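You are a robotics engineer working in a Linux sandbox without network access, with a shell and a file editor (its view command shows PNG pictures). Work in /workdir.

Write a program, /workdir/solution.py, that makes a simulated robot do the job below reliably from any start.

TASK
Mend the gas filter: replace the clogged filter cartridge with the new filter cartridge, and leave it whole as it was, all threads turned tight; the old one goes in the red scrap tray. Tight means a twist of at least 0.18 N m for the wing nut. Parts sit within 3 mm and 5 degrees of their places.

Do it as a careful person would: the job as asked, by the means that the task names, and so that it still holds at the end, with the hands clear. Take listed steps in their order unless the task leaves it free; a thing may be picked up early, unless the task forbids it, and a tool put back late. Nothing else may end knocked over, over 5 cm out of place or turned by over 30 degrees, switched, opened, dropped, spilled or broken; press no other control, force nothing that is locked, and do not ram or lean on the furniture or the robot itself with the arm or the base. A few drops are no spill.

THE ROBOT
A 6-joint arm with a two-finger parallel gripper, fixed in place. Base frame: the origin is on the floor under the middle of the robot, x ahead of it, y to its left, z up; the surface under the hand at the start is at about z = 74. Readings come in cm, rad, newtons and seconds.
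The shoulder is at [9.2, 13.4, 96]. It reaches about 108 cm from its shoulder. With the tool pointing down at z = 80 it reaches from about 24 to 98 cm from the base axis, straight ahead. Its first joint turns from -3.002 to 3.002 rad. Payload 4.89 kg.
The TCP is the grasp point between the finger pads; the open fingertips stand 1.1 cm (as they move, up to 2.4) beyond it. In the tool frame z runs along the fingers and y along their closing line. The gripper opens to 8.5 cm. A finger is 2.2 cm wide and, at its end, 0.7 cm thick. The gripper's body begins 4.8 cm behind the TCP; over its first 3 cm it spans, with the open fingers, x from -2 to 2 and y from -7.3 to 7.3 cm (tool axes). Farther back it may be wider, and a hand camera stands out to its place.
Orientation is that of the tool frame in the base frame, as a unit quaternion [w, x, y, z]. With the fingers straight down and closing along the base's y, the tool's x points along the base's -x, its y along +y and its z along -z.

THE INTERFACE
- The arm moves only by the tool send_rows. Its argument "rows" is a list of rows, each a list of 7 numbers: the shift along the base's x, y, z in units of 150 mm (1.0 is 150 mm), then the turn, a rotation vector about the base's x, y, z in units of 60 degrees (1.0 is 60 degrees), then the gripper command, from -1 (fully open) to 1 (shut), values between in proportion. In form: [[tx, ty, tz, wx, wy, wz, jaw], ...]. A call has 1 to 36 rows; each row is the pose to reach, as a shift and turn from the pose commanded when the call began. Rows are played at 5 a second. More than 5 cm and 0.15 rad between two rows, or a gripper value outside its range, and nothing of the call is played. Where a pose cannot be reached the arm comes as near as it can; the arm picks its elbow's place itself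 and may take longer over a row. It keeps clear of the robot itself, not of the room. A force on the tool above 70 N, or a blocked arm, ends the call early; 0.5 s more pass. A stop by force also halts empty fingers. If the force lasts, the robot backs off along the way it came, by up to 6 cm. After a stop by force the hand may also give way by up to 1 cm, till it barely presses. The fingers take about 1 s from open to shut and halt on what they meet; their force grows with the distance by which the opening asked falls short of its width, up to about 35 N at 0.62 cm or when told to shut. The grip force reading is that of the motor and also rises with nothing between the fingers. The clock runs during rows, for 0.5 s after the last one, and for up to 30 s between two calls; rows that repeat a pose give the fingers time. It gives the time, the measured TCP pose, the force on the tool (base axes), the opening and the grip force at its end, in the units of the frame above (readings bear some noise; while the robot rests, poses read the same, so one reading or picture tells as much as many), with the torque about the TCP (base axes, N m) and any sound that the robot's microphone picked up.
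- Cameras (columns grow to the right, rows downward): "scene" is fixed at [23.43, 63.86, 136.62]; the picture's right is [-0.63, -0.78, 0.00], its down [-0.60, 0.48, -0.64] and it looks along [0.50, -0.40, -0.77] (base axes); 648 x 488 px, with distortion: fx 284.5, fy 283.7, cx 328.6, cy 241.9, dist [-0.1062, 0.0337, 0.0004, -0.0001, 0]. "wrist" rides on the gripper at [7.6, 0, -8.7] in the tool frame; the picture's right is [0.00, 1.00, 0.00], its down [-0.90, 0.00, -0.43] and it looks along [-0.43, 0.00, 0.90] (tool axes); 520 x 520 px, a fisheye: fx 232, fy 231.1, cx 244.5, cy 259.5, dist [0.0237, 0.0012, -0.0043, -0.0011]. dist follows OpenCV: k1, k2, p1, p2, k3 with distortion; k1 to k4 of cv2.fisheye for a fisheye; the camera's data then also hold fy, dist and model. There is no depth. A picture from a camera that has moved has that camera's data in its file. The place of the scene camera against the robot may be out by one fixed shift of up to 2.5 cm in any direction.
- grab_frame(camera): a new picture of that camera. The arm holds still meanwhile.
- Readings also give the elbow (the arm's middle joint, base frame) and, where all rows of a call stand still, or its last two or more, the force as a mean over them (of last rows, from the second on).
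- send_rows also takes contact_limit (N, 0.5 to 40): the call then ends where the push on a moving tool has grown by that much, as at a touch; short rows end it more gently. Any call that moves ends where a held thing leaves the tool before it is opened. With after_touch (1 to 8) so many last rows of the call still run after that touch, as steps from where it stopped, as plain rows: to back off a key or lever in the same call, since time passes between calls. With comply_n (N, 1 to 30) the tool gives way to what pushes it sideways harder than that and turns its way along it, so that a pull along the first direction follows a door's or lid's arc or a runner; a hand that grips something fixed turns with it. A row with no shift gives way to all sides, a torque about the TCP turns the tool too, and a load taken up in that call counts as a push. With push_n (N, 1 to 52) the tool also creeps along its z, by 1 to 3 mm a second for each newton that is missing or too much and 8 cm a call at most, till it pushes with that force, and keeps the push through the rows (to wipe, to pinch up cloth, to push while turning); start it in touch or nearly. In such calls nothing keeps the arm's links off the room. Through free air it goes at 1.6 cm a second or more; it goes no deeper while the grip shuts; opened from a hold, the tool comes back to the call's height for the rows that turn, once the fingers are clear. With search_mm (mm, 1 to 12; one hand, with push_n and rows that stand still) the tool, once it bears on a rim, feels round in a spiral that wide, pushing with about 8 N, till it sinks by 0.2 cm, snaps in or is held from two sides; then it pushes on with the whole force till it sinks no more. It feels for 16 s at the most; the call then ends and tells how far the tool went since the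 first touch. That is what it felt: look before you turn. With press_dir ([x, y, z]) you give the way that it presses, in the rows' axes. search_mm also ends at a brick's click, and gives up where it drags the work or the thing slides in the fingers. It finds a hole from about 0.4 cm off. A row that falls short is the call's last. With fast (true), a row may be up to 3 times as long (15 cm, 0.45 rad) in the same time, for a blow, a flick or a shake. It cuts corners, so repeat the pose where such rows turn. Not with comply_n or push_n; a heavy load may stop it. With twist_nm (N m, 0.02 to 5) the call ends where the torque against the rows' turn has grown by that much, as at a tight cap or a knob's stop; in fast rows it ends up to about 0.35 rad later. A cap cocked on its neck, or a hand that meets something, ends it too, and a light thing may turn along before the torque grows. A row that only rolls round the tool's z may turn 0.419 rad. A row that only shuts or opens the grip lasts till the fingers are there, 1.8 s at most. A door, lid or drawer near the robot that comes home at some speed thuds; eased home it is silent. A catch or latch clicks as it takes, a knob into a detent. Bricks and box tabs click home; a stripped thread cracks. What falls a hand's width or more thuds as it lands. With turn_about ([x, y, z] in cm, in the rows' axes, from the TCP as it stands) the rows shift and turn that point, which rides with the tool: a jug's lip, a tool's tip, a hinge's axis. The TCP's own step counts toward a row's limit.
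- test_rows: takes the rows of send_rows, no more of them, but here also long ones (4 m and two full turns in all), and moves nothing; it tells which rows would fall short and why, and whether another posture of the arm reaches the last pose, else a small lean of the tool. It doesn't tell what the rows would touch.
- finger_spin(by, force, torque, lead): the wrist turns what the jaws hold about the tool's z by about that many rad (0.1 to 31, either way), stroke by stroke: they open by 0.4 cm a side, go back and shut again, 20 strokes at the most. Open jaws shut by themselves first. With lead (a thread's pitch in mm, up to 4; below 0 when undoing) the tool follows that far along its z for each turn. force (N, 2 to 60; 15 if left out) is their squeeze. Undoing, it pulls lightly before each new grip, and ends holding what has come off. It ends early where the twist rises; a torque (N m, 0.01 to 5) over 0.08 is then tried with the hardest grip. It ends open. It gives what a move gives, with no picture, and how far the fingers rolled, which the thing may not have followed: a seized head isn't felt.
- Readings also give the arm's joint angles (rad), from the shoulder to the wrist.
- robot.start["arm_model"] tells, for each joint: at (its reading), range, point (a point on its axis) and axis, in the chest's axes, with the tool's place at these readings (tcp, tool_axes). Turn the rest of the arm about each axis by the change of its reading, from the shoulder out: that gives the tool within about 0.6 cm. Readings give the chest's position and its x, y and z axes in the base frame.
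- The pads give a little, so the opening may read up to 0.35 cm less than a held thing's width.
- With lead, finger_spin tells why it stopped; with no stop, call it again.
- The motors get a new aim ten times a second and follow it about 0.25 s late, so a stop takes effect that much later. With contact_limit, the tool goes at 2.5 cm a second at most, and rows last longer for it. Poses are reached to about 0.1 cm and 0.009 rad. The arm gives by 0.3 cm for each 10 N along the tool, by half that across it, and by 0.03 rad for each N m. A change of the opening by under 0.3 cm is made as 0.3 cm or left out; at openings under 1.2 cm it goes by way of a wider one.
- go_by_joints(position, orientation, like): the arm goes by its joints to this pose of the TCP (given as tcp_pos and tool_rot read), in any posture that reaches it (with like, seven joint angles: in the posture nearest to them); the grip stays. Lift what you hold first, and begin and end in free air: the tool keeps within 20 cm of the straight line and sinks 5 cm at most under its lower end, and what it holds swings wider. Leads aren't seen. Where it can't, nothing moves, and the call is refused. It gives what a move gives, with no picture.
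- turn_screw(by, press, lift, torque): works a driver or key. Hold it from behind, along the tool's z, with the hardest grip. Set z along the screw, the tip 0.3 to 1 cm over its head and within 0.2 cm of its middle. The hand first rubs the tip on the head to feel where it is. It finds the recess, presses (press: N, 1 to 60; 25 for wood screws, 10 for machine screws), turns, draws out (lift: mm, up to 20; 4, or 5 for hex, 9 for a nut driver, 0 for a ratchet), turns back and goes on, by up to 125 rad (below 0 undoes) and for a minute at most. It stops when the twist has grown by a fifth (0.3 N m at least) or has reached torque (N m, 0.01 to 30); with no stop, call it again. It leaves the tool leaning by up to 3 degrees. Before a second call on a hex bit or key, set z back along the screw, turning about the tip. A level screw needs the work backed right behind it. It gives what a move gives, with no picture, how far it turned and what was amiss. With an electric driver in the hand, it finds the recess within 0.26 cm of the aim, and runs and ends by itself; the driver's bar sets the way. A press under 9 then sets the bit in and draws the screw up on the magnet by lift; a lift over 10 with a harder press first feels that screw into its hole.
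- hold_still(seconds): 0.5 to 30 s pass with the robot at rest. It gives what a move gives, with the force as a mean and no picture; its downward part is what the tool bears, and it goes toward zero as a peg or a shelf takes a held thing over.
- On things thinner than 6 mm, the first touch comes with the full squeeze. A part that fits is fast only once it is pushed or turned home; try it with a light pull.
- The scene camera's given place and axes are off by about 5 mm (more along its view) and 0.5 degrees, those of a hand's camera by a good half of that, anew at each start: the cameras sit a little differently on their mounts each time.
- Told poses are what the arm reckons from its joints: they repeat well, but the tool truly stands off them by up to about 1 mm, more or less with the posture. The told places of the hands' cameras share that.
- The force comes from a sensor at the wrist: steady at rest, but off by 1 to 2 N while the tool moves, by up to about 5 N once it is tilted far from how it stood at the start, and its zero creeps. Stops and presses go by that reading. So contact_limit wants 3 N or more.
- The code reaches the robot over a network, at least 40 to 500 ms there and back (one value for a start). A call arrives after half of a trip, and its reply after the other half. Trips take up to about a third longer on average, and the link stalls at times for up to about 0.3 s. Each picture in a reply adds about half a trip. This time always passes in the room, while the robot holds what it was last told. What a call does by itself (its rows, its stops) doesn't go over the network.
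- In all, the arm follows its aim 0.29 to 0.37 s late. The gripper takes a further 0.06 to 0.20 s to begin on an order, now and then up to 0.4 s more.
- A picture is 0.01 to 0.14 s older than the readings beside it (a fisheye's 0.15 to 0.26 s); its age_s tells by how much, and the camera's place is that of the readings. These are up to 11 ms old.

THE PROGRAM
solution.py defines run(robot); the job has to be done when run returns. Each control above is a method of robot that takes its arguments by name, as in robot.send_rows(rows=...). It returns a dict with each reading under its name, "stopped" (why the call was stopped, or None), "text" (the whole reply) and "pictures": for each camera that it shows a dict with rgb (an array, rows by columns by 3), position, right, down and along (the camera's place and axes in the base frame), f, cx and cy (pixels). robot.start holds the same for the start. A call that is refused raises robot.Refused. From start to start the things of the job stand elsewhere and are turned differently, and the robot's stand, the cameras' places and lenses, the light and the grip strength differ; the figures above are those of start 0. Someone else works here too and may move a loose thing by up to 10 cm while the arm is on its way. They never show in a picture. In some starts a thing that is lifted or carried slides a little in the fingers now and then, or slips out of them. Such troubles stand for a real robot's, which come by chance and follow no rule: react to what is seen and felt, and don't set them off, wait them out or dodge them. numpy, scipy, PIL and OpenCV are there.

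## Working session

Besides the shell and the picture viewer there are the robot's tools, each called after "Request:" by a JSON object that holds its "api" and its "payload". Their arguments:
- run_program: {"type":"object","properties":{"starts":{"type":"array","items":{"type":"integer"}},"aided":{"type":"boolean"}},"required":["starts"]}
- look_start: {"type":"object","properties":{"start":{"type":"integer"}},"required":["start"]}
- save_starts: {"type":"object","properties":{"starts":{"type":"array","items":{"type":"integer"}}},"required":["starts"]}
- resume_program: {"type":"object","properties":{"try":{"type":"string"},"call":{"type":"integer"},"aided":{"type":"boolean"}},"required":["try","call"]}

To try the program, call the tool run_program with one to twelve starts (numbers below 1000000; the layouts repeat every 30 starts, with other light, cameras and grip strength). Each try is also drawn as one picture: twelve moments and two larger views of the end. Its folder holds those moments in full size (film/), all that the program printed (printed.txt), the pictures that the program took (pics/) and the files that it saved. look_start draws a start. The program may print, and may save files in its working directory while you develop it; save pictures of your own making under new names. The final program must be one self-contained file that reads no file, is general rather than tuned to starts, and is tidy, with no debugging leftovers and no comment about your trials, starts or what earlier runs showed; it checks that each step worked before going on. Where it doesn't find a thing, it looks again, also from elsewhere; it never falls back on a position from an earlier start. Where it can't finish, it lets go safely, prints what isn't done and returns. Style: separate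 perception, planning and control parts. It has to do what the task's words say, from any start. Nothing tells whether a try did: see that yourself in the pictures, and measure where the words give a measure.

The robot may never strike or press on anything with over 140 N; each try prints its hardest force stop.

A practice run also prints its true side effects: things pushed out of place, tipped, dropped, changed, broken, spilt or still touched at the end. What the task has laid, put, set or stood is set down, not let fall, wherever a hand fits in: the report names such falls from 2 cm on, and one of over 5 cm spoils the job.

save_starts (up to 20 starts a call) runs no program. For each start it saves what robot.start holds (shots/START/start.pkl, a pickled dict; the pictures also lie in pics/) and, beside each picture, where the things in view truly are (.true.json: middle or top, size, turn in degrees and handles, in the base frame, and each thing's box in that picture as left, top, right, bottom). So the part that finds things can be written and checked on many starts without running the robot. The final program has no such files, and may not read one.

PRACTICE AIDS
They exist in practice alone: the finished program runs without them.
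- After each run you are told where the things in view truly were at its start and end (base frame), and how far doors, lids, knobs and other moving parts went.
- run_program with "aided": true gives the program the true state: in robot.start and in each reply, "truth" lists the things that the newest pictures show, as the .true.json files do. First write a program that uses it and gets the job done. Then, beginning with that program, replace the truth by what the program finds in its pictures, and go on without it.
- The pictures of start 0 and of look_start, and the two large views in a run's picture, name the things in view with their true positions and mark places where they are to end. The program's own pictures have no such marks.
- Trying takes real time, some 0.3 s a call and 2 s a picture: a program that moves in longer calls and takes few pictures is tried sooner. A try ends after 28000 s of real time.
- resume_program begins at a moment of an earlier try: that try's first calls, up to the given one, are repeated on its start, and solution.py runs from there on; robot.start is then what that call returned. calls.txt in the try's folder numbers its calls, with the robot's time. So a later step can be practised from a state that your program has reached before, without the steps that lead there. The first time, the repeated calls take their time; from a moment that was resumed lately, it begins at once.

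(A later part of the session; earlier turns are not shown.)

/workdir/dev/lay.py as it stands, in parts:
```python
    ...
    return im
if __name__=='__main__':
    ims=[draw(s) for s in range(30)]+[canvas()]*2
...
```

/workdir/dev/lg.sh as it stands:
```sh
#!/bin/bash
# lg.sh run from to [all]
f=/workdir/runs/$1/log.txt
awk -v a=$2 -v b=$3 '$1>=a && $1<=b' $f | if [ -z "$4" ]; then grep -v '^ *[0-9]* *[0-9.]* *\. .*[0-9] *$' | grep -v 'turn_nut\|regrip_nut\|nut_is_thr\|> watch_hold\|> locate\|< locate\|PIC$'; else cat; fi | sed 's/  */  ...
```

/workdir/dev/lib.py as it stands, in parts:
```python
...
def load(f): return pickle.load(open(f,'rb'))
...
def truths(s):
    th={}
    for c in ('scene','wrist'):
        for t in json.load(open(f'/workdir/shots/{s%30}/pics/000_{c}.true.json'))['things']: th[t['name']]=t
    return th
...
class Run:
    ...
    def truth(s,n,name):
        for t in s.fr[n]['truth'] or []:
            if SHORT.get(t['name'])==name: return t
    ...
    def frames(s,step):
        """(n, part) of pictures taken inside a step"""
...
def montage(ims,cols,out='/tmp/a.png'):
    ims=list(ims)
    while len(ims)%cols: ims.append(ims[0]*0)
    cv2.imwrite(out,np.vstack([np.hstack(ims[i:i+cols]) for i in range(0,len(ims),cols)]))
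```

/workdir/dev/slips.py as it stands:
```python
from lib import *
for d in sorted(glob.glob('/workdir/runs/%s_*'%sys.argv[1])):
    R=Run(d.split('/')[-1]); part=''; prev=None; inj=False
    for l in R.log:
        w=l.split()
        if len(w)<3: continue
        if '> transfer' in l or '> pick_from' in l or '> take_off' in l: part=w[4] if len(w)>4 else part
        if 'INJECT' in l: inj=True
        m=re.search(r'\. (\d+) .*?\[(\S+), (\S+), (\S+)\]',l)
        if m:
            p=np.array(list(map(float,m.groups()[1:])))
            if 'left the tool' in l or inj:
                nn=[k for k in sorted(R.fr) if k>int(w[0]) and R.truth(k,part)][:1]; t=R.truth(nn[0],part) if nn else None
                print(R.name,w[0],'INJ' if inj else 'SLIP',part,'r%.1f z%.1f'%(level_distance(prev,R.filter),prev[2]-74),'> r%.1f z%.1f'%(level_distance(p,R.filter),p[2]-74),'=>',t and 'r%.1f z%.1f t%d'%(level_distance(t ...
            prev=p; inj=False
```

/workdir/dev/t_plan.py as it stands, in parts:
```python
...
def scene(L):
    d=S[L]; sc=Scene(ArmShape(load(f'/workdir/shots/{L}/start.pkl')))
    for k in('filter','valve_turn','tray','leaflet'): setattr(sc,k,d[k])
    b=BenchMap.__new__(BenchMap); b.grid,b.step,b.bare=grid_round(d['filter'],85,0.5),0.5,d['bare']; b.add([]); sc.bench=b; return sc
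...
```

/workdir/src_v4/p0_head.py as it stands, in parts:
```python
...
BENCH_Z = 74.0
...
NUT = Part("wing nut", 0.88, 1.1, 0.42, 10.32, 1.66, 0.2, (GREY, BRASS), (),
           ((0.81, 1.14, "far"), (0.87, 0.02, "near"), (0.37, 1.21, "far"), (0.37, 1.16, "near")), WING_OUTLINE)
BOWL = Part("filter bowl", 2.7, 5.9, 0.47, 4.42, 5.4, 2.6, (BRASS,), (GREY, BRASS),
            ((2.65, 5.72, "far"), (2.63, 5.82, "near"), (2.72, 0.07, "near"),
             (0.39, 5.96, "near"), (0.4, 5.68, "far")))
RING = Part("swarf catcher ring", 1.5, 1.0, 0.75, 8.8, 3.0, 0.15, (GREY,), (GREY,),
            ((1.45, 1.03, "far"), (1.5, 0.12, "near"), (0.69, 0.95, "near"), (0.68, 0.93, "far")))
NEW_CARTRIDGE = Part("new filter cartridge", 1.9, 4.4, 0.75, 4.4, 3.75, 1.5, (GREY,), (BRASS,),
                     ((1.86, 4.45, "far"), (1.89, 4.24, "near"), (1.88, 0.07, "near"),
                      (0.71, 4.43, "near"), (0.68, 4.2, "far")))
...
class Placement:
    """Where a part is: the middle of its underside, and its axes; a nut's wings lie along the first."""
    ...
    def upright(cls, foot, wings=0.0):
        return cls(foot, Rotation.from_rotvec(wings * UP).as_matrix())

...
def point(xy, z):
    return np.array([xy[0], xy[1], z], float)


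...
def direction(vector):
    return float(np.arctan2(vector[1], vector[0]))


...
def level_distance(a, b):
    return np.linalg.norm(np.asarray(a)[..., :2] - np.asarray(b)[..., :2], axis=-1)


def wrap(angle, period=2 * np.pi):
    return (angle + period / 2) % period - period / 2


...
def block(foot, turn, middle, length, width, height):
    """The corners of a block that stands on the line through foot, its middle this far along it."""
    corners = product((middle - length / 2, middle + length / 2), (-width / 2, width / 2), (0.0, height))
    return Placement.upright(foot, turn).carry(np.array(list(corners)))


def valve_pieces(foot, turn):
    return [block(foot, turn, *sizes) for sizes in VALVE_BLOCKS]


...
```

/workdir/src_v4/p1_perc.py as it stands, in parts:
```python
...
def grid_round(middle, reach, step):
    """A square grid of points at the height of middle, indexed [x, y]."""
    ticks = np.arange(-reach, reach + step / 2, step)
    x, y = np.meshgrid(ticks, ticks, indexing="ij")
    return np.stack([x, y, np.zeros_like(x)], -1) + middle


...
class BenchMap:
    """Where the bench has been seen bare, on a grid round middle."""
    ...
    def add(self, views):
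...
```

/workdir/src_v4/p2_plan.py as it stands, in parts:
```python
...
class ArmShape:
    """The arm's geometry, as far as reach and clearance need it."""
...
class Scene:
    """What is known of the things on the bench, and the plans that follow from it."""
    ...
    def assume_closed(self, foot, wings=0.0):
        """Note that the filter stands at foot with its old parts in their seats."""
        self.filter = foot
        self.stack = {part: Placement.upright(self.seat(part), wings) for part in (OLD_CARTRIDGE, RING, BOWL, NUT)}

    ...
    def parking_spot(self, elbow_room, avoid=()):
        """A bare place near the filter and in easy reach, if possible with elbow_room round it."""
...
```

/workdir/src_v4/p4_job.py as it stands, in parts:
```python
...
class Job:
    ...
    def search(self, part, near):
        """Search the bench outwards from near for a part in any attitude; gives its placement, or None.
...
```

```bash
cd /workdir; grep -n "transfer" runs/043_start1022/log.txt | cut -c1-100; n=$(grep "transfer bowl" runs/043_start1022/log.txt | tail -1 | awk '{print $1}'); dev/lg.sh 043_start1022 $n 500 | head -150
```

```text
50:  21  33.3 > transfer nut park
238: 123 220.5 > transfer bowl park
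270: 136 250.3 > transfer ring park
302: 149 276.2 > transfer clogged put_in_tray
341: 165 307.5 > transfer new put_on_post
408: 187 349.0 > transfer ring put_on_post
461: 205 378.0 > transfer bowl put_on_post
979: 444 891.1 ! transfer NoWay the filter bowl cannot be reached
 205 378.0 = fit_height V205 ring -> ([59.36 50.03 82.80],0.69)
 205 378.0 < put_on_post True
 205 378.0 > transfer bowl put_on_post
 205 378.0 > pick_from_bench bowl
 207 381.0 = best_place (V207) -> ([49.00 61.15 74.00],0.89)
 207 381.0 > confirm bowl V207 [49.00 61.15 74.00]
 207 381.0 = refine_standing V207 bowl -> ([48.75 61.00 74.01],0.97)
 207 381.0 < confirm Pl([48.75 61.00 74.01] w0)
 207 381.0 > descend_round bowl Pl([48.75 61.00 74.01] w0)
 210 386.2 > confirm bowl V210 [48.75 61.00 74.01]
 210 386.2 = refine_standing V210 bowl -> ([48.69 60.99 74.01],0.94)
 210 386.2 < confirm Pl([48.69 60.99 74.01] w0)
 211 387.4 < descend_round True
 211 387.4 > take_hold bowl Pl([48.69 60.99 74.01] w0)
 213 389.4 PIC bowl[48.8 61.0 77.0] y-90 t0
 213 389.4 = refine_standing V213 bowl -> ([48.64 61.04 74.01],0.98)
 213 389.4 = fit_height V213 bowl -> ([48.64 61.04 74.01],0.72)
 213 389.4 < take_hold H([-0.03 0.11 4.59] l0.0 w-125)
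 213 389.4 > lift 7.30
 215 393.7 PIC bowl[48.8 61.0 84.2] y-90 t0
 215 393.7 = fit_height V215 bowl -> ([48.66 61.04 81.29],0.72)
 215 393.7 < watch_hold H([-0.03 0.11 4.59] l0.0 w-125)
 215 393.7 > put_on_post
 215 393.7 > align_over_post 0.75
 216 396.6 . 15 [57.75 51.7 94.25] y45 F [0.2 -0.1 -0.2] T 0.01 w 4.4 g 0.0 STOP stopped in row 10: the held thing left the tool; the commanded pose is now the measured o
 216 396.6 ! align_over_post PartLost 
 216 396.6 ! put_on_post PartLost 
 216 396.6 > let_go
 216 396.6 > release
 217 397.8 . 1 [57.75 51.7 94.25] y45 F [-0.13 -0.11 -0.42] T 0.0 w 5.0 g 0.1 heard: thud thud thud
 219 400.5 > recover bowl
 219 400.5 > find bowl [57.75 51.70 94.25]
 219 400.5 > find_on_filter bowl
 221 404.8 PIC bowl[-1.5 58.7 2.8] y-142 t90
 225 414.0 = fit_on_post (V221,V223,V225) bowl -> (Pl([59.36 50.03 78.52] w0),0.00)
 225 414.0 > search bowl [57.75 51.70 94.25]
 231 426.9 = likely_spots (V227,V229,V231) bowl -> ()
 237 437.9 = likely_spots (V233,V235,V237) bowl -> ()
 243 449.6 = likely_spots (V239,V241,V243) bowl -> ()
 249 461.6 = likely_spots (V245,V247,V249) bowl -> ()
 251 465.8 = likely_spots (V251) bowl -> ()
 257 479.6 = likely_spots (V253,V255,V257) bowl -> ([55.10 30.35 74.00])
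 257 479.6 > examine bowl [55.10 30.35 74.00] (V253,V255,V257)
 263 491.1 > confirm clogged V259 [55.00 24.00 74.40]
 263 491.1 = refine_standing V259 clogged -> ([55.05 23.85 74.40],0.51)
 263 491.1 > confirm clogged V261 [55.00 24.00 74.40]
 263 491.1 = refine_standing V261 clogged -> ([55.09 24.02 74.40],0.83)
 263 491.1 < confirm Pl([55.09 24.02 74.40] w0)
 263 491.1 = fit_silhouette (V259,V261,V263) bowl -> (Pl([55.61 25.60 78.07] w44 t68 h-37),0.25)
 263 491.1 < examine (Pl([55.61 25.60 78.07] w44 t68 h-37),0.46)
 269 503.4 = likely_spots (V265,V267,V269) bowl -> ([56.00 28.65 74.00],[56.80 20.05 74.00])
 269 503.4 > examine bowl [56.80 20.05 74.00] (V265,V267,V269)
 275 515.7 > confirm clogged V271 [55.09 24.02 74.40]
 275 515.7 = refine_standing V271 clogged -> ([55.00 24.00 74.40],0.81)
 275 515.7 < confirm Pl([55.00 24.00 74.40] w0)
 275 515.7 = fit_silhouette (V271,V273,V275) bowl -> (Pl([52.54 22.14 76.70] w36 t90 h-54),0.28)
 275 515.7 < examine (Pl([52.54 22.14 76.70] w36 t90 h-54),0.51)
 281 528.3 = likely_spots (V277,V279,V281) bowl -> ()
 287 541.5 = likely_spots (V283,V285,V287) bowl -> ()
 293 556.2 = likely_spots (V289,V291,V293) bowl -> ([56.60 28.15 74.00],[87.40 -1.85 74.00],[53.80 19.15 74.00])
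 293 556.2 > examine bowl [56.60 28.15 74.00] (V289,V291,V293)
 299 568.1 > confirm clogged V295 [55.00 24.00 74.40]
 299 568.1 = refine_standing V295 clogged -> ([54.97 23.87 74.40],0.93)
 299 568.1 < confirm Pl([54.97 23.87 74.40] w0)
 299 568.1 = fit_silhouette (V295,V297,V299) bowl -> (Pl([55.00 23.04 76.70] w166 t90 h76),0.29)
 299 568.1 < examine (Pl([55.00 23.04 76.70] w166 t90 h76),0.53)
 299 568.1 > examine bowl [87.40 -1.85 74.00] (V289,V291,V293)
 299 568.1 = fit_silhouette (V289,V291,V293) bowl -> (Pl([86.10 -1.98 79.04] w123 t117 h26),0.30)
 299 568.1 < examine (None,0.00)
 299 568.1 > examine bowl [53.80 19.15 74.00] (V289,V291,V293)
 305 579.6 > confirm clogged V301 [54.97 23.87 74.40]
 305 579.6 = refine_standing V301 clogged -> ([54.89 24.19 74.41],0.88)
 305 579.6 < confirm Pl([54.89 24.19 74.41] w0)
 305 579.6 = fit_silhouette (V301,V303,V305) bowl -> (Pl([53.88 22.35 74.00] w-11),0.23)
 305 579.6 < examine (Pl([53.88 22.35 74.00] w-11),0.42)
 311 591.5 = likely_spots (V307,V309,V311) bowl -> ()
 317 605.1 = likely_spots (V313,V315,V317) bowl -> ([89.00 -1.55 74.00],[103.20 -1.75 74.00])
 317 605.1 > examine bowl [103.20 -1.75 74.00] (V313,V315,V317)
 317 605.1 = fit_silhouette (V313,V315,V317) bowl -> (Pl([102.90 -5.36 77.69] w155 t100 h66),0.23)
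 317 605.1 < examine (None,0.00)
 323 617.9 = likely_spots (V319,V321,V323) bowl -> ([52.50 20.35 74.00])
 329 630.0 = likely_spots (V325,V327,V329) bowl -> ([55.40 18.75 74.00],[77.00 -20.45 74.00],[88.20 -21.05 74.00])
 329 630.0 > examine bowl [77.00 -20.45 74.00] (V325,V327,V329)
 329 630.0 = fit_silhouette (V325,V327,V329) bowl -> (Pl([73.65 -21.33 76.70] w92 t89 h2),0.66)
 329 630.0 = fit_silhouette (V325,V327,V329) bowl -> (Pl([73.65 -21.33 76.70] w92 t89 h2),0.66)
 329 630.0 < examine (Pl([73.65 -21.33 76.70] w92 t89 h2),0.00)
 329 630.0 > examine bowl [88.20 -21.05 74.00] (V325,V327,V329)
 329 630.0 = fit_silhouette (V325,V327,V329) bowl -> (Pl([84.26 -20.96 78.74] w87 t112 h-7),0.33)
 329 630.0 < examine (None,0.00)
 335 639.4 = likely_spots (V331,V333,V335) bowl -> ([103.00 0.25 74.00],[78.40 -20.55 74.00],[95.60 -20.75 74.00])
 335 639.4 > examine bowl [103.00 0.25 74.00] (V331,V333,V335)
 335 639.4 = fit_silhouette (V331,V333,V335) bowl -> (Pl([102.49 -0.33 76.61] w89 t76 h1),0.44)
 335 639.4 < examine (None,0.00)
 335 639.4 > examine bowl [95.60 -20.75 74.00] (V331,V333,V335)
 335 639.4 = fit_silhouette (V331,V333,V335) bowl -> (Pl([95.93 -22.20 74.00] w-11),0.76)
 335 639.4 = fit_silhouette (V331,V333,V335) bowl -> (Pl([95.93 -22.20 74.00] w-11),0.76)
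 335 639.4 < examine (Pl([95.93 -22.20 74.00] w-11),1.00)
 335 639.4 < search Pl([95.93 -22.20 74.00] w-11)
 335 639.4 > right_way_round Pl([95.93 -22.20 74.00] w-11)
 335 639.4 < right_way_round Pl([95.93 -22.20 74.00] w-11)
 335 639.4 < find Pl([95.93 -22.20 74.00] w-11)
 335 639.4 > clear_neighbour bowl Pl([95.93 -22.20 74.00] w-11)
 335 639.4 < clear_neighbour False
 335 639.4 > pick_from_bench bowl
 338 650.2 = best_place (V338) -> ([99.73 -21.20 74.00],0.01)
 338 650.2 > confirm bowl V338 [95.93 -22.20 74.00]
 338 650.2 = refine_standing V338 bowl -> ([96.77 -22.35 74.00],0.07)
 338 650.2 ! pick_from_bench PartLost 
 338 650.2 > let_go
 338 650.2 > release
 341 653.8 > recover bowl
 341 653.8 > find bowl [95.88 -21.78 83.52]
 341 653.8 > search bowl [95.88 -21.78 83.52]
 347 666.1 = likely_spots (V343,V345,V347) bowl -> ([103.40 -0.25 74.00],[79.80 -20.05 74.00],[87.80 -20.05 74.00])
 347 666.1 > examine bowl [103.40 -0.25 74.00] (V343,V345,V347)
 347 666.1 = fit_silhouette (V343,V345,V347) bowl -> (Pl([102.52 -0.58 76.65] w84 t80 h-1),0.44)
 347 666.1 < examine (None,0.00)
 347 666.1 > examine bowl [79.80 -20.05 74.00] (V343,V345,V347)
 347 666.1 = fit_silhouette (V343,V345,V347) bowl -> (Pl([84.30 -21.25 76.67] w90 t90 h-0),0.80)
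 347 666.1 = fit_silhouette (V343,V345,V347) bowl -> (Pl([84.30 -21.25 76.67] w90 t90 h-0),0.80)
 347 666.1 < examine (Pl([84.30 -21.25 76.67] w90 t90 h-0),1.00)
 347 666.1 < search Pl([84.30 -21.25 76.67] w90 t90 h-0)
 347 666.1 > right_way_round Pl([84.30 -21.25 76.67] w90 t90 h-0)
 347 666.1 < right_way_round Pl([84.30 -21.25 76.67] w90 t90 h-0)
 347 666.1 < find Pl([84.30 -21.25 76.67] w90 t90 h-0)
 347 666.1 > clear_neighbour bowl Pl([84.30 -21.25 76.67] w90 t90 h-0)
 347 666.1 < clear_neighbour False
 347 666.1 > fetch bowl Pl([84.30 -21.25 76.67] w90 t90 h-0)
 352 687.9 ! fetch PartLost 
 352 687.9 ! recover PartLost 
 352 687.9 > let_go
 352 687.9 > release
 355 692.5 > recover bowl
 355 692.5 > find bowl [87.24 -20.91 76.48]
 355 692.5 > search bowl [87.24 -20.91 76.48]
 361 704.8 = likely_spots (V357,V359,V361) bowl -> ([85.60 -19.55 74.00],[104.00 1.45 74.00],[87.40 -0.75 74.00])
 361 704.8 > examine bowl [85.60 -19.55 74.00] (V357,V359,V361)
 361 704.8 = fit_silhouette (V357,V359,V361) bowl -> (Pl([82.40 -20.98 76.92] w87 t93 h-3),0.76)
 361 704.8 = fit_silhouette (V357,V359,V361) bowl -> (Pl([82.40 -20.98 76.92] w87 t93 h-3),0.76)
 361 704.8 < examine (Pl([82.40 -20.98 76.92] w87 t93 h-3),1.00)
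 361 704.8 < search Pl([82.40 -20.98 76.92] w87 t93 h-3)
 361 704.8 > right_way_round Pl([82.40 -20.98 76.92] w87 t93 h-3)
 361 704.8 < right_way_round Pl([82.40 -20.98 76.92] w87 t93 h-3)
 361 704.8 < find Pl([82.40 -20.98 76.92] w87 t93 h-3)
 361 704.8 > clear_neighbour bowl Pl([82.40 -20.98 76.92] w87 t93 h-3)
 361 704.8 < clear_neighbour False
 361 704.8 > fetch bowl Pl([82.40 -20.98 76.92] w87 t93 h-3)
 365 717.0 ! fetch PartLost 
 365 717.0 ! recover PartLost 
 365 717.0 > let_go
```

```bash
cd /workdir; n=$(grep "transfer nut" runs/043_start1029/log.txt | tail -1 | awk '{print $1}'); dev/lg.sh 043_start1029 $n 500 | grep -v "= " | head -70; sed -n 100,165p src/p2_plan.py
```

```text
 226 426.2 < put_on_post True
 226 426.2 > transfer nut fit_nut
 226 426.2 > pick_from_bench nut
 228 429.1 > confirm nut V228 [54.77 54.10 74.00]
 228 429.1 < confirm Pl([54.78 54.29 74.00] w90)
 228 429.1 > descend_round nut Pl([54.78 54.29 74.00] w90)
 231 435.0 > confirm nut V231 [54.78 54.29 74.00]
 231 435.0 < confirm Pl([54.77 54.29 74.00] w90)
 232 436.4 < descend_round True
 232 436.4 > take_hold nut Pl([54.77 54.29 74.00] w90)
 234 438.7 PIC nut[54.8 54.2 75.1] y90 t0
 234 438.7 < take_hold H([-0.05 -0.04 2.74] l-6.1 w156)
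 234 438.7 > lift 7.30
 236 443.1 PIC nut[54.8 54.2 82.4] y90 t0
 236 443.1 < watch_hold H([-0.05 -0.04 2.74] l-6.1 w156)
 236 443.1 > fit_nut
 236 443.1 > park
 237 444.9 > stand_on [54.75 54.25 74.00] 1.20
 238 444.9 < watch_hold H([-0.05 -0.04 2.74] l-6.1 w156)
 238 444.9 > lower_onto [54.75 54.25 74.00] 1.50
 240 451.2 . 12 contact [54.79 54.49 76.72] y67 F [0.5 0.3 -0.4] T -0.02 w 1.66 g 38.2 STOP stopped in row 11: the force on the tool changed by as much as was asked; the 
 240 451.2 < lower_onto -0.01
 240 451.2 > release
 243 456.6 < stand_on True
 243 456.6 < park True
 243 456.6 < fit_nut False
 243 456.6 > pick_from_bench nut
 245 458.0 PIC nut[54.7 54.2 75.1] y90 t0
 245 458.0 > confirm nut V245 [54.77 54.10 74.00]
 245 458.0 < confirm Pl([54.69 54.28 74.00] w90)
 245 458.0 > descend_round nut Pl([54.69 54.28 74.00] w90)
 248 464.0 > confirm nut V248 [54.69 54.28 74.00]
 248 464.0 < confirm Pl([54.74 54.27 74.00] w90)
 249 465.3 < descend_round True
 249 465.3 > take_hold nut Pl([54.74 54.27 74.00] w90)
 251 467.4 PIC nut[54.8 54.2 75.1] y90 t0
 251 467.4 < take_hold H([-0.08 -0.05 2.69] l-6.2 w155)
 251 467.4 > lift 7.30
 252 469.5 . 15 contact [54.83 54.43 79.58] y67 F [0.1 -0.1 -0.5] T -0.02 w 0.61 g 0.0 STOP stopped in row 6: the held thing left the tool; the commanded pose is now the 
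 252 469.5 ! lift PartLost 
 252 469.5 ! pick_from_bench PartLost 
 252 469.5 > let_go
 252 469.5 > release
 255 474.1 > recover nut
 255 474.1 > find nut [54.83 54.43 79.58]
 255 474.1 > search nut [54.83 54.43 79.58]
 257 478.1 PIC nut[55.4 54.4 75.1] y66 t0
 261 487.5 > examine nut [55.35 54.45 74.00] (V257,V259,V261)
 267 499.3 < examine (Pl([55.43 54.41 74.00] w67),1.17)
 267 499.3 < search Pl([55.43 54.41 74.00] w67)
 267 499.3 < find Pl([55.43 54.41 74.00] w67)
 267 499.3 > clear_neighbour nut Pl([55.43 54.41 74.00] w67)
 267 499.3 < clear_neighbour False
 267 499.3 > pick_from_bench nut
 269 504.5 > confirm nut V269 [55.27 54.26 74.00]
 269 504.5 < confirm Pl([55.40 54.45 74.00] w66)
 269 504.5 > descend_round nut Pl([55.40 54.45 74.00] w66)
 272 510.4 > confirm nut V272 [55.40 54.45 74.00]
 272 510.4 < confirm Pl([55.36 54.39 74.00] w66)
 273 511.8 < descend_round True
 273 511.8 > take_hold nut Pl([55.36 54.39 74.00] w66)
 275 513.9 < take_hold H([-0.06 -0.02 2.64] l0.1 w155)
 275 513.9 > lift 7.30
 276 517.5 . 15 contact [55.4 54.36 83.38] y43 F [1.0 0.2 -0.3] T -0.01 w 0.68 g 0.1 STOP stopped in row 13: the held thing left the tool; the commanded pose is now the m
 276 517.5 ! lift PartLost 
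 276 517.5 ! pick_from_bench PartLost 
 276 517.5 > let_go
 276 517.5 > release
 279 521.7 > recover nut
 279 521.7 > find nut [55.40 54.36 83.38]
    corners = place.carry(part.corners)
    across = corners @ heading(yaw + np.pi / 2)
    contacts = np.array([corners[np.abs(across - end) < 0.2].mean(0) for end in (across.min(), across.max())])
    return point(contacts.mean(0), max(contacts[:, 2].min() - 0.2, corners[:, 2].min() + 0.04)), float(np.ptp(across))


def righted(hold):
    """The hold with the lean that stands the part up, or else lays it down; and the cost of that."""
    def tilt(lean):
        return hold.placement(Pose(UP, 0.0, lean)).tilt

    def cost(lean):
        unsteady = 4.0 * tilt(lean) ** 2 if tilt(lean) < STANDING_TILT else 10.0 + 8.0 * (tilt(lean) - lying) ** 2
        return unsteady + 0.1 * abs(lean - hold.lean)

    lying = tilt(hold.lean) if 1.3 < tilt(hold.lean) < 2.3 else np.pi / 2
    lean = float(min(LEANS, key=cost))
    return replace(hold, lean=lean), cost(lean)


class Scene:
    """What is known of the things on the bench, and the plans that follow from it."""

    def __init__(self, shape):
        self.shape = shape
        self.filter = None      # the foot of the filter's axis
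        self.valve_turn = None  # the direction of the valve's coil
        self.tray = None        # (middle, turn)
        self.leaflet = None     # (middle of its front foot, direction behind it)
        self.bench = None       # a BenchMap
        self.strange = None     # on its grid: where the survey showed neither bench nor a known thing
        self.stack = {}         # part: placement on the post
        self.loose = {}         # part: placement on the bench or in the tray

    def seat(self, part):
        return self.filter + part.seat * UP

    def assume_closed(self, foot, wings=0.0):
        """Note that the filter stands at foot with its old parts in their seats."""
        self.filter = foot
        self.stack = {part: Placement.upright(self.seat(part), wings) for part in (OLD_CARTRIDGE, RING, BOWL, NUT)}

    def beyond_tray(self, points):
        """How far the points are outside the tray's walls, seen from above."""
        middle, turn = self.tray
        return np.maximum(np.abs((points - middle) @ heading(turn)) - TRAY_SIZE[0] / 2,
                          np.abs((points - middle) @ heading(turn + np.pi / 2)) - TRAY_SIZE[1] / 2)

    def pieces(self):
        """The corners of the convex pieces of all known things."""
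        pieces = valve_pieces(self.filter, self.valve_turn or 0.0) + [cylinder(self.filter, 0.7, STUD_TOP)]
        pieces += self.bench.surroundings()
        for side in range(4):
            pieces.append(block(self.tray[0], self.tray[1] + side * np.pi / 2, TRAY_SIZE[side % 2] / 2, 1.0,
                                TRAY_SIZE[1 - side % 2] + 1.0, TRAY_SIZE[2]))
        for part, place in (*self.stack.items(), *self.loose.items()):
            pieces += [place.carry(piece) for piece in part.pieces]
        if self.leaflet is not None:
            width, depth, tall = LEAFLET_SIZE
            section = ((-1.0, 0.0), (depth + 1.0, 0.0), (depth, tall), (depth / 2, tall), (depth / 4 - 1.0, tall / 2))
            pieces.append(Placement.upright(*self.leaflet).carry(
                np.array([(x, side * (width / 2 + 2.0), z) for x, z in section for side in (1, -1)])))
        return pieces

    # ---- Clearance -------------------------------------------------------------------
```

```bash
cd /workdir; cat dev/inject.py; cat dev/cfg.py; for r in 022 023 024 035 037 043; do dev/py dev/slips.py $r 2>&1 | grep SLIP; done; echo; for r in 025 026 027 028 029 030 031 032 033 034 036 038 040 041; do dev/py dev/slips.py $r 2>/dev/null| grep bowl; done
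```

```text
# ---- practice only: drops made on purpose to exercise the recovery ----
_rng=np.random.default_rng(int(abs(hash(round(_tm.time(),3)))%100000)); _send=_Proxy.send_rows; _state=dict(left=0,fetch=False,k=0)
_tr=Job.transfer
def _t2(self,*a):
    _state['left']=_DROPS[_state['k']] if _state['k']<8 else 0; _state['k']+=1; return _tr(self,*a)
Job.transfer=_t2
_fetch=Job.fetch
def _ff(self,*a):
    _state['fetch']=True
    try: return _fetch(self,*a)
    finally: _state['fetch']=False
Job.fetch=_ff
def _inj(s,**k):
    job=_JOB[0]; h=job and job.hold; rows=k['rows']
    if h and not _state['fetch'] and _state['left']>0 and h.part not in job.scene.stack and h.part not in job.scene.loose and len(rows)>3 and 'twist_nm' not in k and 'push_n' not in k:
        end=np.array(rows[-1][:3])*15
        if end[2]>-0.3 or 'contact_limit' not in k:
            if _rng.random()<(_P if np.hypot(*end[:2])>3 else _P/8):
                _state['left']-=1; i=_rng.integers(0,max(1,len(rows)-2)); jaw=max(-1,rows[0][6]-0.5)
                c=[n for n,r in enumerate(rows[:-1]) if 0.5<level_distance(job.arm.pose.pos+15*np.array(r[:3]),job.scene.filter)<_NEAR]
                if c and _rng.random()<0.8: i=int(_rng.choice(c))
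                rows=[r[:6]+[jaw if n>=i else r[6]] for n,r in enumerate(rows[:i+2])]; _w('INJECT')
                r=dict(_send(s,rows=rows)); r['stopped']='injected'; return r
    return _send(s,**k)
_Proxy.send_rows=_inj
_steps=Job.steps
Job.steps=lambda self:_steps(self)[:_UPTO]

_DROPS=[1,1,1,1,1,1,1,1]; _P=0.4; _UPTO=11; _NEAR=9
022_start68 130 SLIP ring r0.1 z15.2 > r14.9 z15.2 => r11.6 z0.5 t180
022_start68 209 SLIP ring r20.2 z9.9 > r17.1 z15.3 => r20.6 z0.5 t0
022_start68 253 SLIP bowl r15.2 z11.8 > r13.9 z20.3 => r18.8 z2.9 t180
022_start69 191 SLIP ring r0.0 z15.7 > r0.3 z12.3 => r0.1 z9.3 t0
023_start73 139 SLIP ring r0.0 z15.1 > r26.6 z9.7 => r26.5 z0.5 t0
023_start75 106 SLIP nut r0.0 z15.3 > r12.4 z14.1 => r12.9 z0.7 t119
023_start77 176 SLIP new r9.7 z11.4 > r9.4 z19.8 => r8.3 z2.2 t0
023_start77 231 SLIP new r12.1 z11.0 > r2.7 z19.4 => r7.7 z2.2 t0
023_start79 113 SLIP nut r0.0 z15.3 > r12.3 z11.0 => r12.3 z1.1 t0
024_start87 186 SLIP ring r16.6 z9.8 > r6.3 z15.2 => r11.6 z0.5 t0
035_start238 167 SLIP new r11.4 z11.0 > r5.9 z19.5 => r11.6 z2.2 t0
035_start238 236 SLIP bowl r14.5 z4.6 > r14.5 z9.0 => r14.6 z3.0 t0
035_start238 264 SLIP bowl r14.5 z11.8 > r5.1 z20.3 => r43.7 z2.7 t90
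043_start1022 216 SLIP bowl r15.2 z11.9 > r2.3 z20.2 => r61.5 z-71.2 t90
043_start1029 252 SLIP nut r14.4 z2.7 > r14.4 z5.6 => r14.4 z1.1 t0
043_start1029 276 SLIP nut r14.3 z2.6 > r14.4 z9.4 => r14.3 z1.1 t0

025_start11 282 INJ bowl r15.0 z11.9 > r7.5 z20.3 => r10.2 z3.0 t0
025_start13 122 INJ bowl r0.1 z8.9 > r0.1 z10.7 => r0.1 z7.4 t0
025_start13 328 INJ bowl r22.1 z11.8 > r0.1 z18.7 => r0.6 z8.3 t20
025_start18 278 INJ bowl r20.8 z11.8 > r2.3 z20.2 => r23.6 z2.7 t90
025_start20 145 INJ bowl r0.0 z17.2 > r2.1 z20.2 => r0.2 z7.8 t4
025_start20 329 INJ bowl r15.2 z11.9 > r0.1 z20.3 => r9.4 z2.7 t90
025_start22 142 SLIP bowl r15.2 z11.8 > r15.2 z8.7 => r16.8 z3.0 t0
025_start22 168 INJ bowl r16.8 z4.5 > r16.8 z9.0 => r16.9 z3.0 t0
025_start22 440 SLIP bowl r15.3 z4.5 > r15.3 z11.0 => r13.8 z2.7 t90
025_start23 117 INJ bowl r0.0 z17.3 > r9.1 z20.3 => r45.0 z2.9 t180
025_start23 225 SLIP bowl r13.4 z4.6 > r13.3 z8.7 => r13.3 z3.0 t0
025_start23 448 INJ bowl r15.7 z11.8 > r0.0 z20.3 => r28.3 z3.0 t0
025_start28 228 INJ bowl r0.0 z17.3 > r9.6 z20.3 => r15.1 z2.9 t180
025_start28 446 INJ bowl r14.5 z11.8 > r14.5 z20.2 => r14.5 z3.0 t0
025_start6 136 INJ bowl r0.0 z17.3 > r14.5 z11.9 => r13.4 z3.0 t0
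025_start6 354 INJ bowl r14.3 z11.8 > r9.5 z20.3 => r13.1 z3.0 t0
025_start6 388 SLIP bowl r13.2 z11.8 > r7.9 z20.2 => r22.7 z3.0 t0
038_start9 274 SLIP bowl r37.3 z9.7 > r25.4 z10.3 => r31.9 z2.7 t90
038_start9 326 SLIP bowl r15.6 z4.6 > r15.5 z10.8 => r15.1 z3.0 t0
038_start9 490 SLIP bowl r14.8 z11.8 > r2.2 z20.3 => r135.6 z-71.2 t90
040_start14 202 INJ bowl r0.1 z17.2 > r12.9 z20.3 => r10.2 z3.0 t0
040_start14 387 INJ bowl r15.0 z11.9 > r0.1 z18.8 => r0.6 z8.3 t20
040_start19 154 INJ bowl r0.0 z17.3 > r15.1 z16.1 => r16.0 z3.0 t0
040_start19 311 INJ bowl r15.1 z11.9 > r4.3 z20.3 => r213.3 z-71.2 t90
040_start2 128 INJ bowl r0.0 z17.2 > r15.2 z14.0 => r15.2 z3.0 t0
040_start21 149 INJ bowl r0.0 z17.2 > r14.9 z11.8 => r15.8 z3.0 t0
040_start21 175 SLIP bowl r15.8 z4.6 > r15.8 z9.2 => r15.5 z3.0 t0
040_start4 218 INJ bowl r15.4 z4.5 > r15.3 z11.3 => r15.4 z3.0 t0
040_start7 121 INJ bowl r0.1 z17.3 > r18.0 z20.3 => r15.8 z3.0 t0
040_start7 304 INJ bowl r20.4 z4.6 > r20.4 z10.2 => r20.4 z3.0 t0
041_start0 269 INJ bowl r15.2 z11.8 > r4.3 z20.2 => r59.9 z-71.0 t180
041_start13 324 INJ bowl r22.0 z11.9 > r4.8 z20.3 => r7.7 z3.0 t0
041_start16 188 INJ bowl r0.0 z17.2 > r5.0 z20.2 => r0.6 z8.3 t20
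041_start26 436 SLIP bowl r15.0 z11.9 > r0.1 z20.0 => r27.8 z2.7 t90
041_start29 340 INJ bowl r15.6 z11.9 > r6.7 z20.3 => r31.6 z2.7 t90
041_start7 128 INJ bowl r0.0 z17.2 > r9.0 z20.2 => r7.0 z2.9 t97
```

```bash
cd /workdir; cat dev/lib.py dev/py; python -c "import mujoco" ; sed -n '/^class BenchMap/,/^def /p' src/p1_perc.py
```

```text
import pickle,glob,json,time,sys,os
for _f in sorted(glob.glob('/workdir/src/p*.py')): exec(compile(open(_f).read(),_f,'exec'))
def load(f): return pickle.load(open(f,'rb'))
def qR(q): return Rotation.from_quat([q[1],q[2],q[3],q[0]]).as_matrix()
def oldview(f):
    d=load(f); l=d['last']; return View(d['pic'],(np.array(l['tcp_pos']),qR(l['tool_rot'])),l['width'])
def truths(s):
    th={}
    for c in ('scene','wrist'):
        for t in json.load(open(f'/workdir/shots/{s%30}/pics/000_{c}.true.json'))['things']: th[t['name']]=t
    return th
def showcol(v):
    return np.clip(v.colours@np.array([[200,80,0],[160,160,160],[0,220,255],[0,0,255]]),0,255).astype(np.uint8)
import re
SHORT={'wing nut':'nut','filter bowl':'bowl','swarf catcher ring':'ring','clogged filter cartridge':'clogged','new filter cartridge':'new','red scrap tray':'tray'}
PARTS={'nut':NUT,'bowl':BOWL,'ring':RING,'clogged':OLD_CARTRIDGE,'new':NEW_CARTRIDGE}
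class Run:
    def __init__(s,name):
        s.name=name; s.dir='/workdir/runs/'+name; s.fr={f['n']:f for f in load(s.dir+'/frames.pkl')}; s.log=open(s.dir+'/log.txt').read().split('\n'); s.m=np.zeros(3); s.start=int(name.split('start')[1])
        last=s.fr[max(s.fr)]
        if 'mount' in last: s.m=last['mount'][:3]; s.filter=last['filter']
        if len(last['mount'])==6 and os.path.exists('/workdir/dev/cal.pkl'): s.m,s.filter=load('/workdir/dev/cal.pkl')[name]
    def rgb(s,n):
        if 'png' in s.fr[n]: return cv2.imdecode(s.fr[n]['png'],1)
        return cv2.imread(sorted(glob.glob(s.dir+'/pics/*.png'))[2+sorted(s.fr).index(n)])[:,:,::-1]
    def view(s,n):
        f=s.fr[n]; l=f['last']; v=View(dict(f['pic'],rgb=s.rgb(n)),(np.array(l['tcp_pos']),qR(l['tool_rot'])),l['width']); v.correct(s.m); return v
    def pose(s,n):
        a=Arm.__new__(Arm); a.reading=s.fr[n]['last']; return a.measured
    def truth(s,n,name):
        for t in s.fr[n]['truth'] or []:
            if SHORT.get(t['name'])==name: return t
    def foot(s,n,name):
        t=s.truth(n,name); return None if t is None else np.array(t['centre'])-UP*(1.1 if name=='nut' else PARTS[name].height/2)
    def frames(s,step):
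        """(n, part) of pictures taken inside a step"""
        out=[]; part=None; stack=[]
        for l in s.log:
            w=l.split()
            if len(w)<3 or not w[0].isdigit(): continue
            depth=(len(l[11:])-len(l[11:].lstrip()))//2
            if w[2]=='>':
                stack=stack[:depth]+[w[3]]
                if len(w)>4 and w[4] in PARTS: part=w[4]
            if w[2]=='PIC' and depth and stack[depth-1]==step: out.append((int(w[0]),part))
        return out
def crop(v,c,h,S=360,pts=None,label='',gamma=0.6):
    u=v.project(c); x0,y0=int(u[0])-h,int(u[1])-h
    im=np.pad(v.picture['rgb'],((200,200),(200,200),(0,0)))[y0+200:y0+200+2*h,x0+200:x0+200+2*h,::-1]
    im=cv2.resize(im,(S,S),interpolation=cv2.INTER_CUBIC); im=(255*(im/255.)**gamma).astype(np.uint8)
    if pts is not None:
        for q in v.project(pts): cv2.circle(im,tuple(int(round(x)) for x in (q-[x0,y0]+.5)*S/(2*h)-.5),1,(0,0,255),-1)
    cv2.putText(im,label,(3,14),0,0.5,(0,255,0),1); return im
def montage(ims,cols,out='/tmp/a.png'):
    ims=list(ims)
    while len(ims)%cols: ims.append(ims[0]*0)
    cv2.imwrite(out,np.vstack([np.hstack(ims[i:i+cols]) for i in range(0,len(ims),cols)]))
#!/bin/bash
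PYTHONPATH=/workdir/dev:$PYTHONPATH exec python "$@"
class BenchMap:
    """Where the bench has been seen bare, on a grid round middle."""

    def __init__(self, middle, views, step=0.5):
        self.grid, self.step = grid_round(middle, 85, step), step
        self.bare = np.zeros(self.grid.shape[:2], np.uint8)
        self.room = None        # how far bare bench extends round each point
        self.outline = None     # the corners of the known bench, anticlockwise
        self.add(views)

    def add(self, views):
        for view in views:
            self.bare |= view.colours_at(self.grid)[..., BENCH] > 0.5
        padded = np.pad(cv2.medianBlur(self.bare, 3), 1)
        self.room = self.step * cv2.distanceTransform(padded, cv2.DIST_L2, 5)[1:-1, 1:-1]
        _, labels, stats, _ = cv2.connectedComponentsWithStats((self.room > 2.0).astype(np.uint8))
        cells = self.grid[labels == 1 + stats[1:, cv2.CC_STAT_AREA].argmax()][:, :2].astype(np.float32)
        corners = cv2.approxPolyDP(cv2.convexHull(cells), 0.7, True)[:, 0]
        self.outline = np.array([point(corner, BENCH_Z) for corner in corners])

    def edges(self):
        """For each edge of the known bench: a point on it, and unit vectors along it and outwards."""
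        along = unit(np.roll(self.outline, -1, 0) - self.outline)
        outwards = np.cross(along, UP)
        return zip(self.outline + 2.0 * outwards, along, outwards)

    def inland(self, points):
        """How far the points are inside the edges."""
        return np.min([(corner - points) @ outwards for corner, _, outwards in self.edges()], 0)

    def within_walls(self, points, base):
        """How far the points are from where walls may stand: just past the edges that face away from base."""
        return np.min([(corner - points) @ outwards + 3.0 for corner, _, outwards in self.edges()
                       if (corner - base) @ outwards > 0], 0)

    def surroundings(self):
        """Flat pieces that cover what shows beyond the edges."""
        return [np.array([corner + a * along + b * outwards for a, b in product((-60, 200), (-0.5, 60))])
                for corner, along, outwards in self.edges()]


def wing_angle(views, foot, ground):
```

```bash
cd /workdir; python - <<'E'
import importlib.util
for m in ('mujoco','pybullet','numba'): print(m, importlib.util.find_spec(m) is not None)
E
nproc; cat dev/scenes.py | head -40; cat > dev/falls.py <<'E'
from lib import *
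for d in sorted(glob.glob('/workdir/runs/0[2-9]*_*')):
    if not os.path.exists(d+'/frames.pkl'): continue
    try: R=Run(d.split('/')[-1])
    except Exception: continue
    part=''; prev=None; inj=False
    for l in R.log:
        w=l.split()
        if len(w)<3: continue
        if '> transfer' in l or '> pick_from' in l: part=w[4] if len(w)>4 else part
        if 'INJECT' in l: inj=True
        m=re.search(r'\. (\d+) .*?\[(\S+), (\S+), (\S+)\]',l)
        if m:
            p=np.array(list(map(float,m.groups()[1:])))
            if ('left the tool' in l or inj) and getattr(R,'filter',None) is not None:
                nn=[k for k in sorted(R.fr) if k>int(w[0]) and R.truth(k,part)][:1]; t=R.truth(nn[0],part) if nn else None
                r=level_distance(p,R.filter)
                if t and r<9.9 and p[2]>86 and level_distance(t['centre'],R.filter)>14:
                    far=max((prev,p),key=lambda q:level_distance(q,R.filter))
                    a=direction(far-R.filter); b=direction(np.array(t['centre'])-R.filter)
                    print(R.name,'INJ' if inj else 'SLIP',part,'in' if far is prev else 'out','r%.1f'%r,'from %.0f'%np.degrees(a),'to %.0f rel %.0f'%(np.degrees(b),np.degrees(wrap(b-a))),'r%.0f z%.0f t%d'%(level_distance(t['centre'],R.filter),t['centre'][2]-74,t['tilt']))
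            prev=p; inj=False
E
dev/py dev/falls.py
```

```text
mujoco True
pybullet False
numba False
2
from lib import *
out={}
for d in sorted(glob.glob('/workdir/runs/02[234]_*')):
    R=Run(d.split('/')[-1]); L=R.start%30
    if L in out: continue
    txt='\n'.join(R.log)
    num=lambda s:[float(x) for x in re.findall(r'-?\d+\.\d+',s)]
    t=num(re.findall(r'= find_tray V\d+ -> (\(.*\))',txt)[0])
    lf=re.findall(r'= find_leaflet \((.*?)\) -> (\S.*) \d+\.\ds',txt)[0]
    vt=float(re.findall(r'= find_valve_turn .* -> (\S+)',txt)[0])
    views=[R.view(int(v[1:])) for v in lf[0].split(',')]
    b=BenchMap(R.filter,views); l=num(lf[1])
    out[L]=dict(filter=R.filter,valve_turn=vt,tray=(np.array(t[:3]),t[3]),leaflet=(np.array(l[:3]),l[3]) if l else None,bare=b.bare)
pickle.dump(out,open('/workdir/dev/scenes.pkl','wb')); print(len(out))
020_start11 INJ new in r0.7 from 4 to 21 rel 17 r48 z2 t90
020_start13 SLIP ring out r8.4 from 93 to 34 rel -58 r183 z-72 t90
020_start18 INJ ring out r5.0 from 112 to 104 rel -8 r19 z0 t180
020_start18 INJ clogged out r7.5 from 170 to 163 rel -7 r17 z3 t180
020_start18 INJ ring in r0.0 from 110 to 141 rel 30 r18 z1 t90
020_start19 INJ nut out r7.5 from -179 to -166 rel 13 r23 z1 t119
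020_start19 INJ ring in r0.1 from -86 to -75 rel 11 r15 z0 t0
020_start19 INJ bowl in r0.0 from 136 to 139 rel 3 r44 z3 t0
020_start19 INJ nut in r3.9 from -179 to -173 rel 6 r15 z1 t90
020_start20 INJ clogged out r7.3 from -95 to -176 rel -80 r36 z2 t90
020_start22 INJ bowl in r0.0 from 136 to -156 rel 68 r82 z-67 t90
020_start24 INJ ring in r2.4 from 111 to 161 rel 50 r15 z0 t180
020_start24 INJ bowl in r2.3 from -135 to -132 rel 3 r18 z3 t180
025_start11 SLIP nut in r0.1 from 90 to 93 rel 3 r14 z1 t0
025_start18 INJ bowl in r2.3 from 79 to 73 rel -7 r24 z3 t90
025_start22 INJ new in r0.0 from 94 to 93 rel -1 r15 z2 t90
025_start23 INJ bowl out r9.1 from -79 to -61 rel 18 r45 z3 t180
025_start23 INJ bowl in r0.0 from -78 to -82 rel -5 r28 z3 t0
025_start28 INJ bowl out r9.6 from 89 to 87 rel -1 r15 z3 t180
025_start6 SLIP bowl in r7.9 from 95 to 124 rel 29 r23 z3 t0
025_start8 INJ ring in r2.3 from -105 to -165 rel -60 r22 z0 t180
035_start238 SLIP bowl in r5.1 from 91 to 116 rel 25 r44 z3 t90
038_start9 SLIP bowl in r2.2 from 142 to 173 rel 32 r136 z-71 t90
039_start10 SLIP new in r8.1 from 107 to 113 rel 7 r18 z2 t90
040_start12 INJ ring in r9.6 from 170 to 169 rel -1 r14 z0 t0
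040_start19 INJ bowl in r4.3 from 137 to -160 rel 64 r213 z-71 t90
041_start0 INJ bowl in r4.3 from 134 to 143 rel 9 r60 z-71 t180
041_start13 INJ nut out r7.3 from 113 to 89 rel -24 r20 z1 t119
041_start24 INJ nut out r4.3 from -163 to -145 rel 18 r20 z1 t90
041_start26 INJ nut out r1.7 from -174 to -141 rel 33 r15 z1 t119
041_start26 INJ new in r4.4 from 76 to 126 rel 51 r38 z2 t90
041_start26 SLIP bowl in r0.1 from -135 to -116 rel 19 r28 z3 t90
041_start29 INJ bowl in r6.7 from -68 to -84 rel -16 r32 z3 t90
043_start1022 SLIP bowl in r2.3 from 134 to 172 rel 38 r61 z-71 t90
```

```bash
cd /workdir; cat dev/t_plan.py | head -40; cat > dev/lay2.py <<'E'
from lib import *
S=load('/workdir/dev/scenes.pkl')
def scene_of(L):
    st=load(f'/workdir/shots/{L}/start.pkl'); sc=Scene(ArmShape(st)); d=S[L]
    sc.assume_closed(d['filter']); sc.valve_turn=d['valve_turn']; sc.tray=d['tray']; sc.leaflet=d['leaflet']
    b=BenchMap.__new__(BenchMap); b.grid,b.step=grid_round(d['filter'],85,0.5),0.5; b.bare=d['bare'].copy(); b.add([]); sc.bench=b
    t=truths(L).get('new filter cartridge')
    if t: sc.loose[NEW_CARTRIDGE]=Placement.upright(point(t['centre'],BENCH_Z))
    return sc
def park(sc,part):
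    import inspect
    del sc.stack[part]
    spot=sc.parking_spot(7.0) if 'part' not in inspect.signature(sc.parking_spot).parameters else sc.parking_spot(part,7.0)
    sc.loose[part]=Placement.upright(spot); return spot
if __name__=='__main__':
  ims=[]
  for L in range(30):
    sc=scene_of(L); b=sc.bench
    for p in (NUT,BOWL,RING): park(sc,p)
    K=2.1; N=252; c=sc.filter
    px=lambda p:(int(N/2-(p[1]-c[1])*K),int(N/2-(p[0]-c[0])*K))
    im=np.zeros((N,N,3),np.uint8)
    for p in b.grid[b.bare>0][::2]:
        u=px(p)
        if 0<=u[0]<N and 0<=u[1]<N: im[u[1],u[0]]=(110,70,30)
    cv2.polylines(im,[np.array([px(p) for p in b.outline])],True,(200,200,200),1)
    for pc in valve_pieces(sc.filter,sc.valve_turn): cv2.fillConvexPoly(im,cv2.convexHull(np.array([px(p) for p in pc])),(0,160,200))
    cv2.fillConvexPoly(im,cv2.convexHull(np.array([px(p) for p in block(sc.tray[0],sc.tray[1],0,14,11,3)])),(0,0,200))
    if sc.leaflet is not None: cv2.fillConvexPoly(im,cv2.convexHull(np.array([px(p) for p in block(*sc.leaflet,9.6,19.3,42,3)])),(220,220,220))
    for part,col in ((NUT,(255,0,255)),(BOWL,(0,255,255)),(RING,(0,255,0)),(NEW_CARTRIDGE,(0,128,255))):
        if part in sc.loose: cv2.circle(im,px(sc.loose[part].foot),int(max(2,part.radius*K)),col,-1)
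    cv2.circle(im,px(sc.shape.base),int(95*K),(80,80,80),1); cv2.circle(im,px(sc.shape.base),int(30*K),(80,80,80),1)
    cv2.putText(im,str(L),(3,14),0,0.5,(0,255,0),1); ims.append(im)
  montage(ims,5)
E
dev/py dev/lay2.py
```

```text
from lib import *
import collections
S=load('/workdir/dev/scenes.pkl'); rng=np.random.default_rng(int(sys.argv[1])); N=int(sys.argv[2]); mode=sys.argv[3] if len(sys.argv)>3 else 'any'
def scene(L):
    d=S[L]; sc=Scene(ArmShape(load(f'/workdir/shots/{L}/start.pkl')))
    for k in('filter','valve_turn','tray','leaflet'): setattr(sc,k,d[k])
    b=BenchMap.__new__(BenchMap); b.grid,b.step,b.bare=grid_round(d['filter'],85,0.5),0.5,d['bare']; b.add([]); sc.bench=b; return sc
SC={L:scene(L) for L in S}
class FakeArm:
    pressed=False
    def __init__(s,pose): s.pose=pose; s.opening=8.5; s.width=8.5; s.gripping=True; s.bad=[]
    def move(s,*c,**k):
        for p in c:
            if not all(s.shape.reaches(q) for q in s.pose.steps_to(p,1.5,0.15)): s.bad.append(p)
            s.pose=p
    def set_opening(s,o,rows=1): s.opening=o; s.width=o+1.2 if rows==3 else o
    measured=property(lambda s:s.pose)
class FakeJob(Job):
    def __init__(s,sc,pose):
        s.scene=sc; s.arm=FakeArm(pose); s.arm.shape=sc.shape; s.hold=None; s.sight_error=None; s.tried_grips=[]
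    def look(s): return 1
    def lower_onto(s,foot,creep=0): s.arm.pose=s.hold.pose_for(foot,s.arm.pose.yaw); return 0.
res=collections.Counter(); T=[]
for i in range(N):
    part=[NUT,BOWL,RING,NEW_CARTRIDGE][int(rng.integers(4))]
    while True:
        L=int(rng.integers(30)); sc=SC[L]; sc.loose={}; sc.stack={}
        p=sc.filter+rng.uniform(0,1)**0.5*50*heading(rng.uniform(0,7)); r=level_distance(p,sc.shape.base)
        if sc.bench.inland(p)>1.5 and sc.distance(p+0.5*UP)>part.extent and sc.beyond_tray(p)>3 and (mode!='near' or r<38) and (mode!='far' or 75<r<98): break
    tilt=[np.pi/2,np.pi/2,0,np.pi][int(rng.integers(4))] if part in(BOWL,NEW_CARTRIDGE) else [0,1.3,np.pi/2,np.pi][int(rng.integers(4))] if part is NUT else [0,np.pi/2][int(rng.integers(2))]
    pl=Placement(p,Rotation.from_euler('ZX',[rng.uniform(0,7),tilt]).as_matrix()); pl=pl.shifted(p-pl.underside(part))
    j=FakeJob(sc,sc.overlook(sc.filter)); stage='views'; t0=time.process_time()
    try:
        nv=len(j.look_round(p,9.0))
        if part is BOWL:
            stage='top'; q=sc.viewpoint_of_top(BOWL,pl) or sc.viewpoint_of_top(BOWL,pl.end_for_end(BOWL))
            if q: j.travel(q)
        stage='fetch'; j.fetch(part,pl); stage='back'; j.look_round(j.lost_at,9.0); out='ok' if not j.arm.bad else 'bad'
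    except (JobError,PartLost) as e: out=stage+('+held' if j.hold else '')+': '+re.sub(part.name,'X',str(e))
    T.append(time.process_time()-t0); res[out]+=1
```

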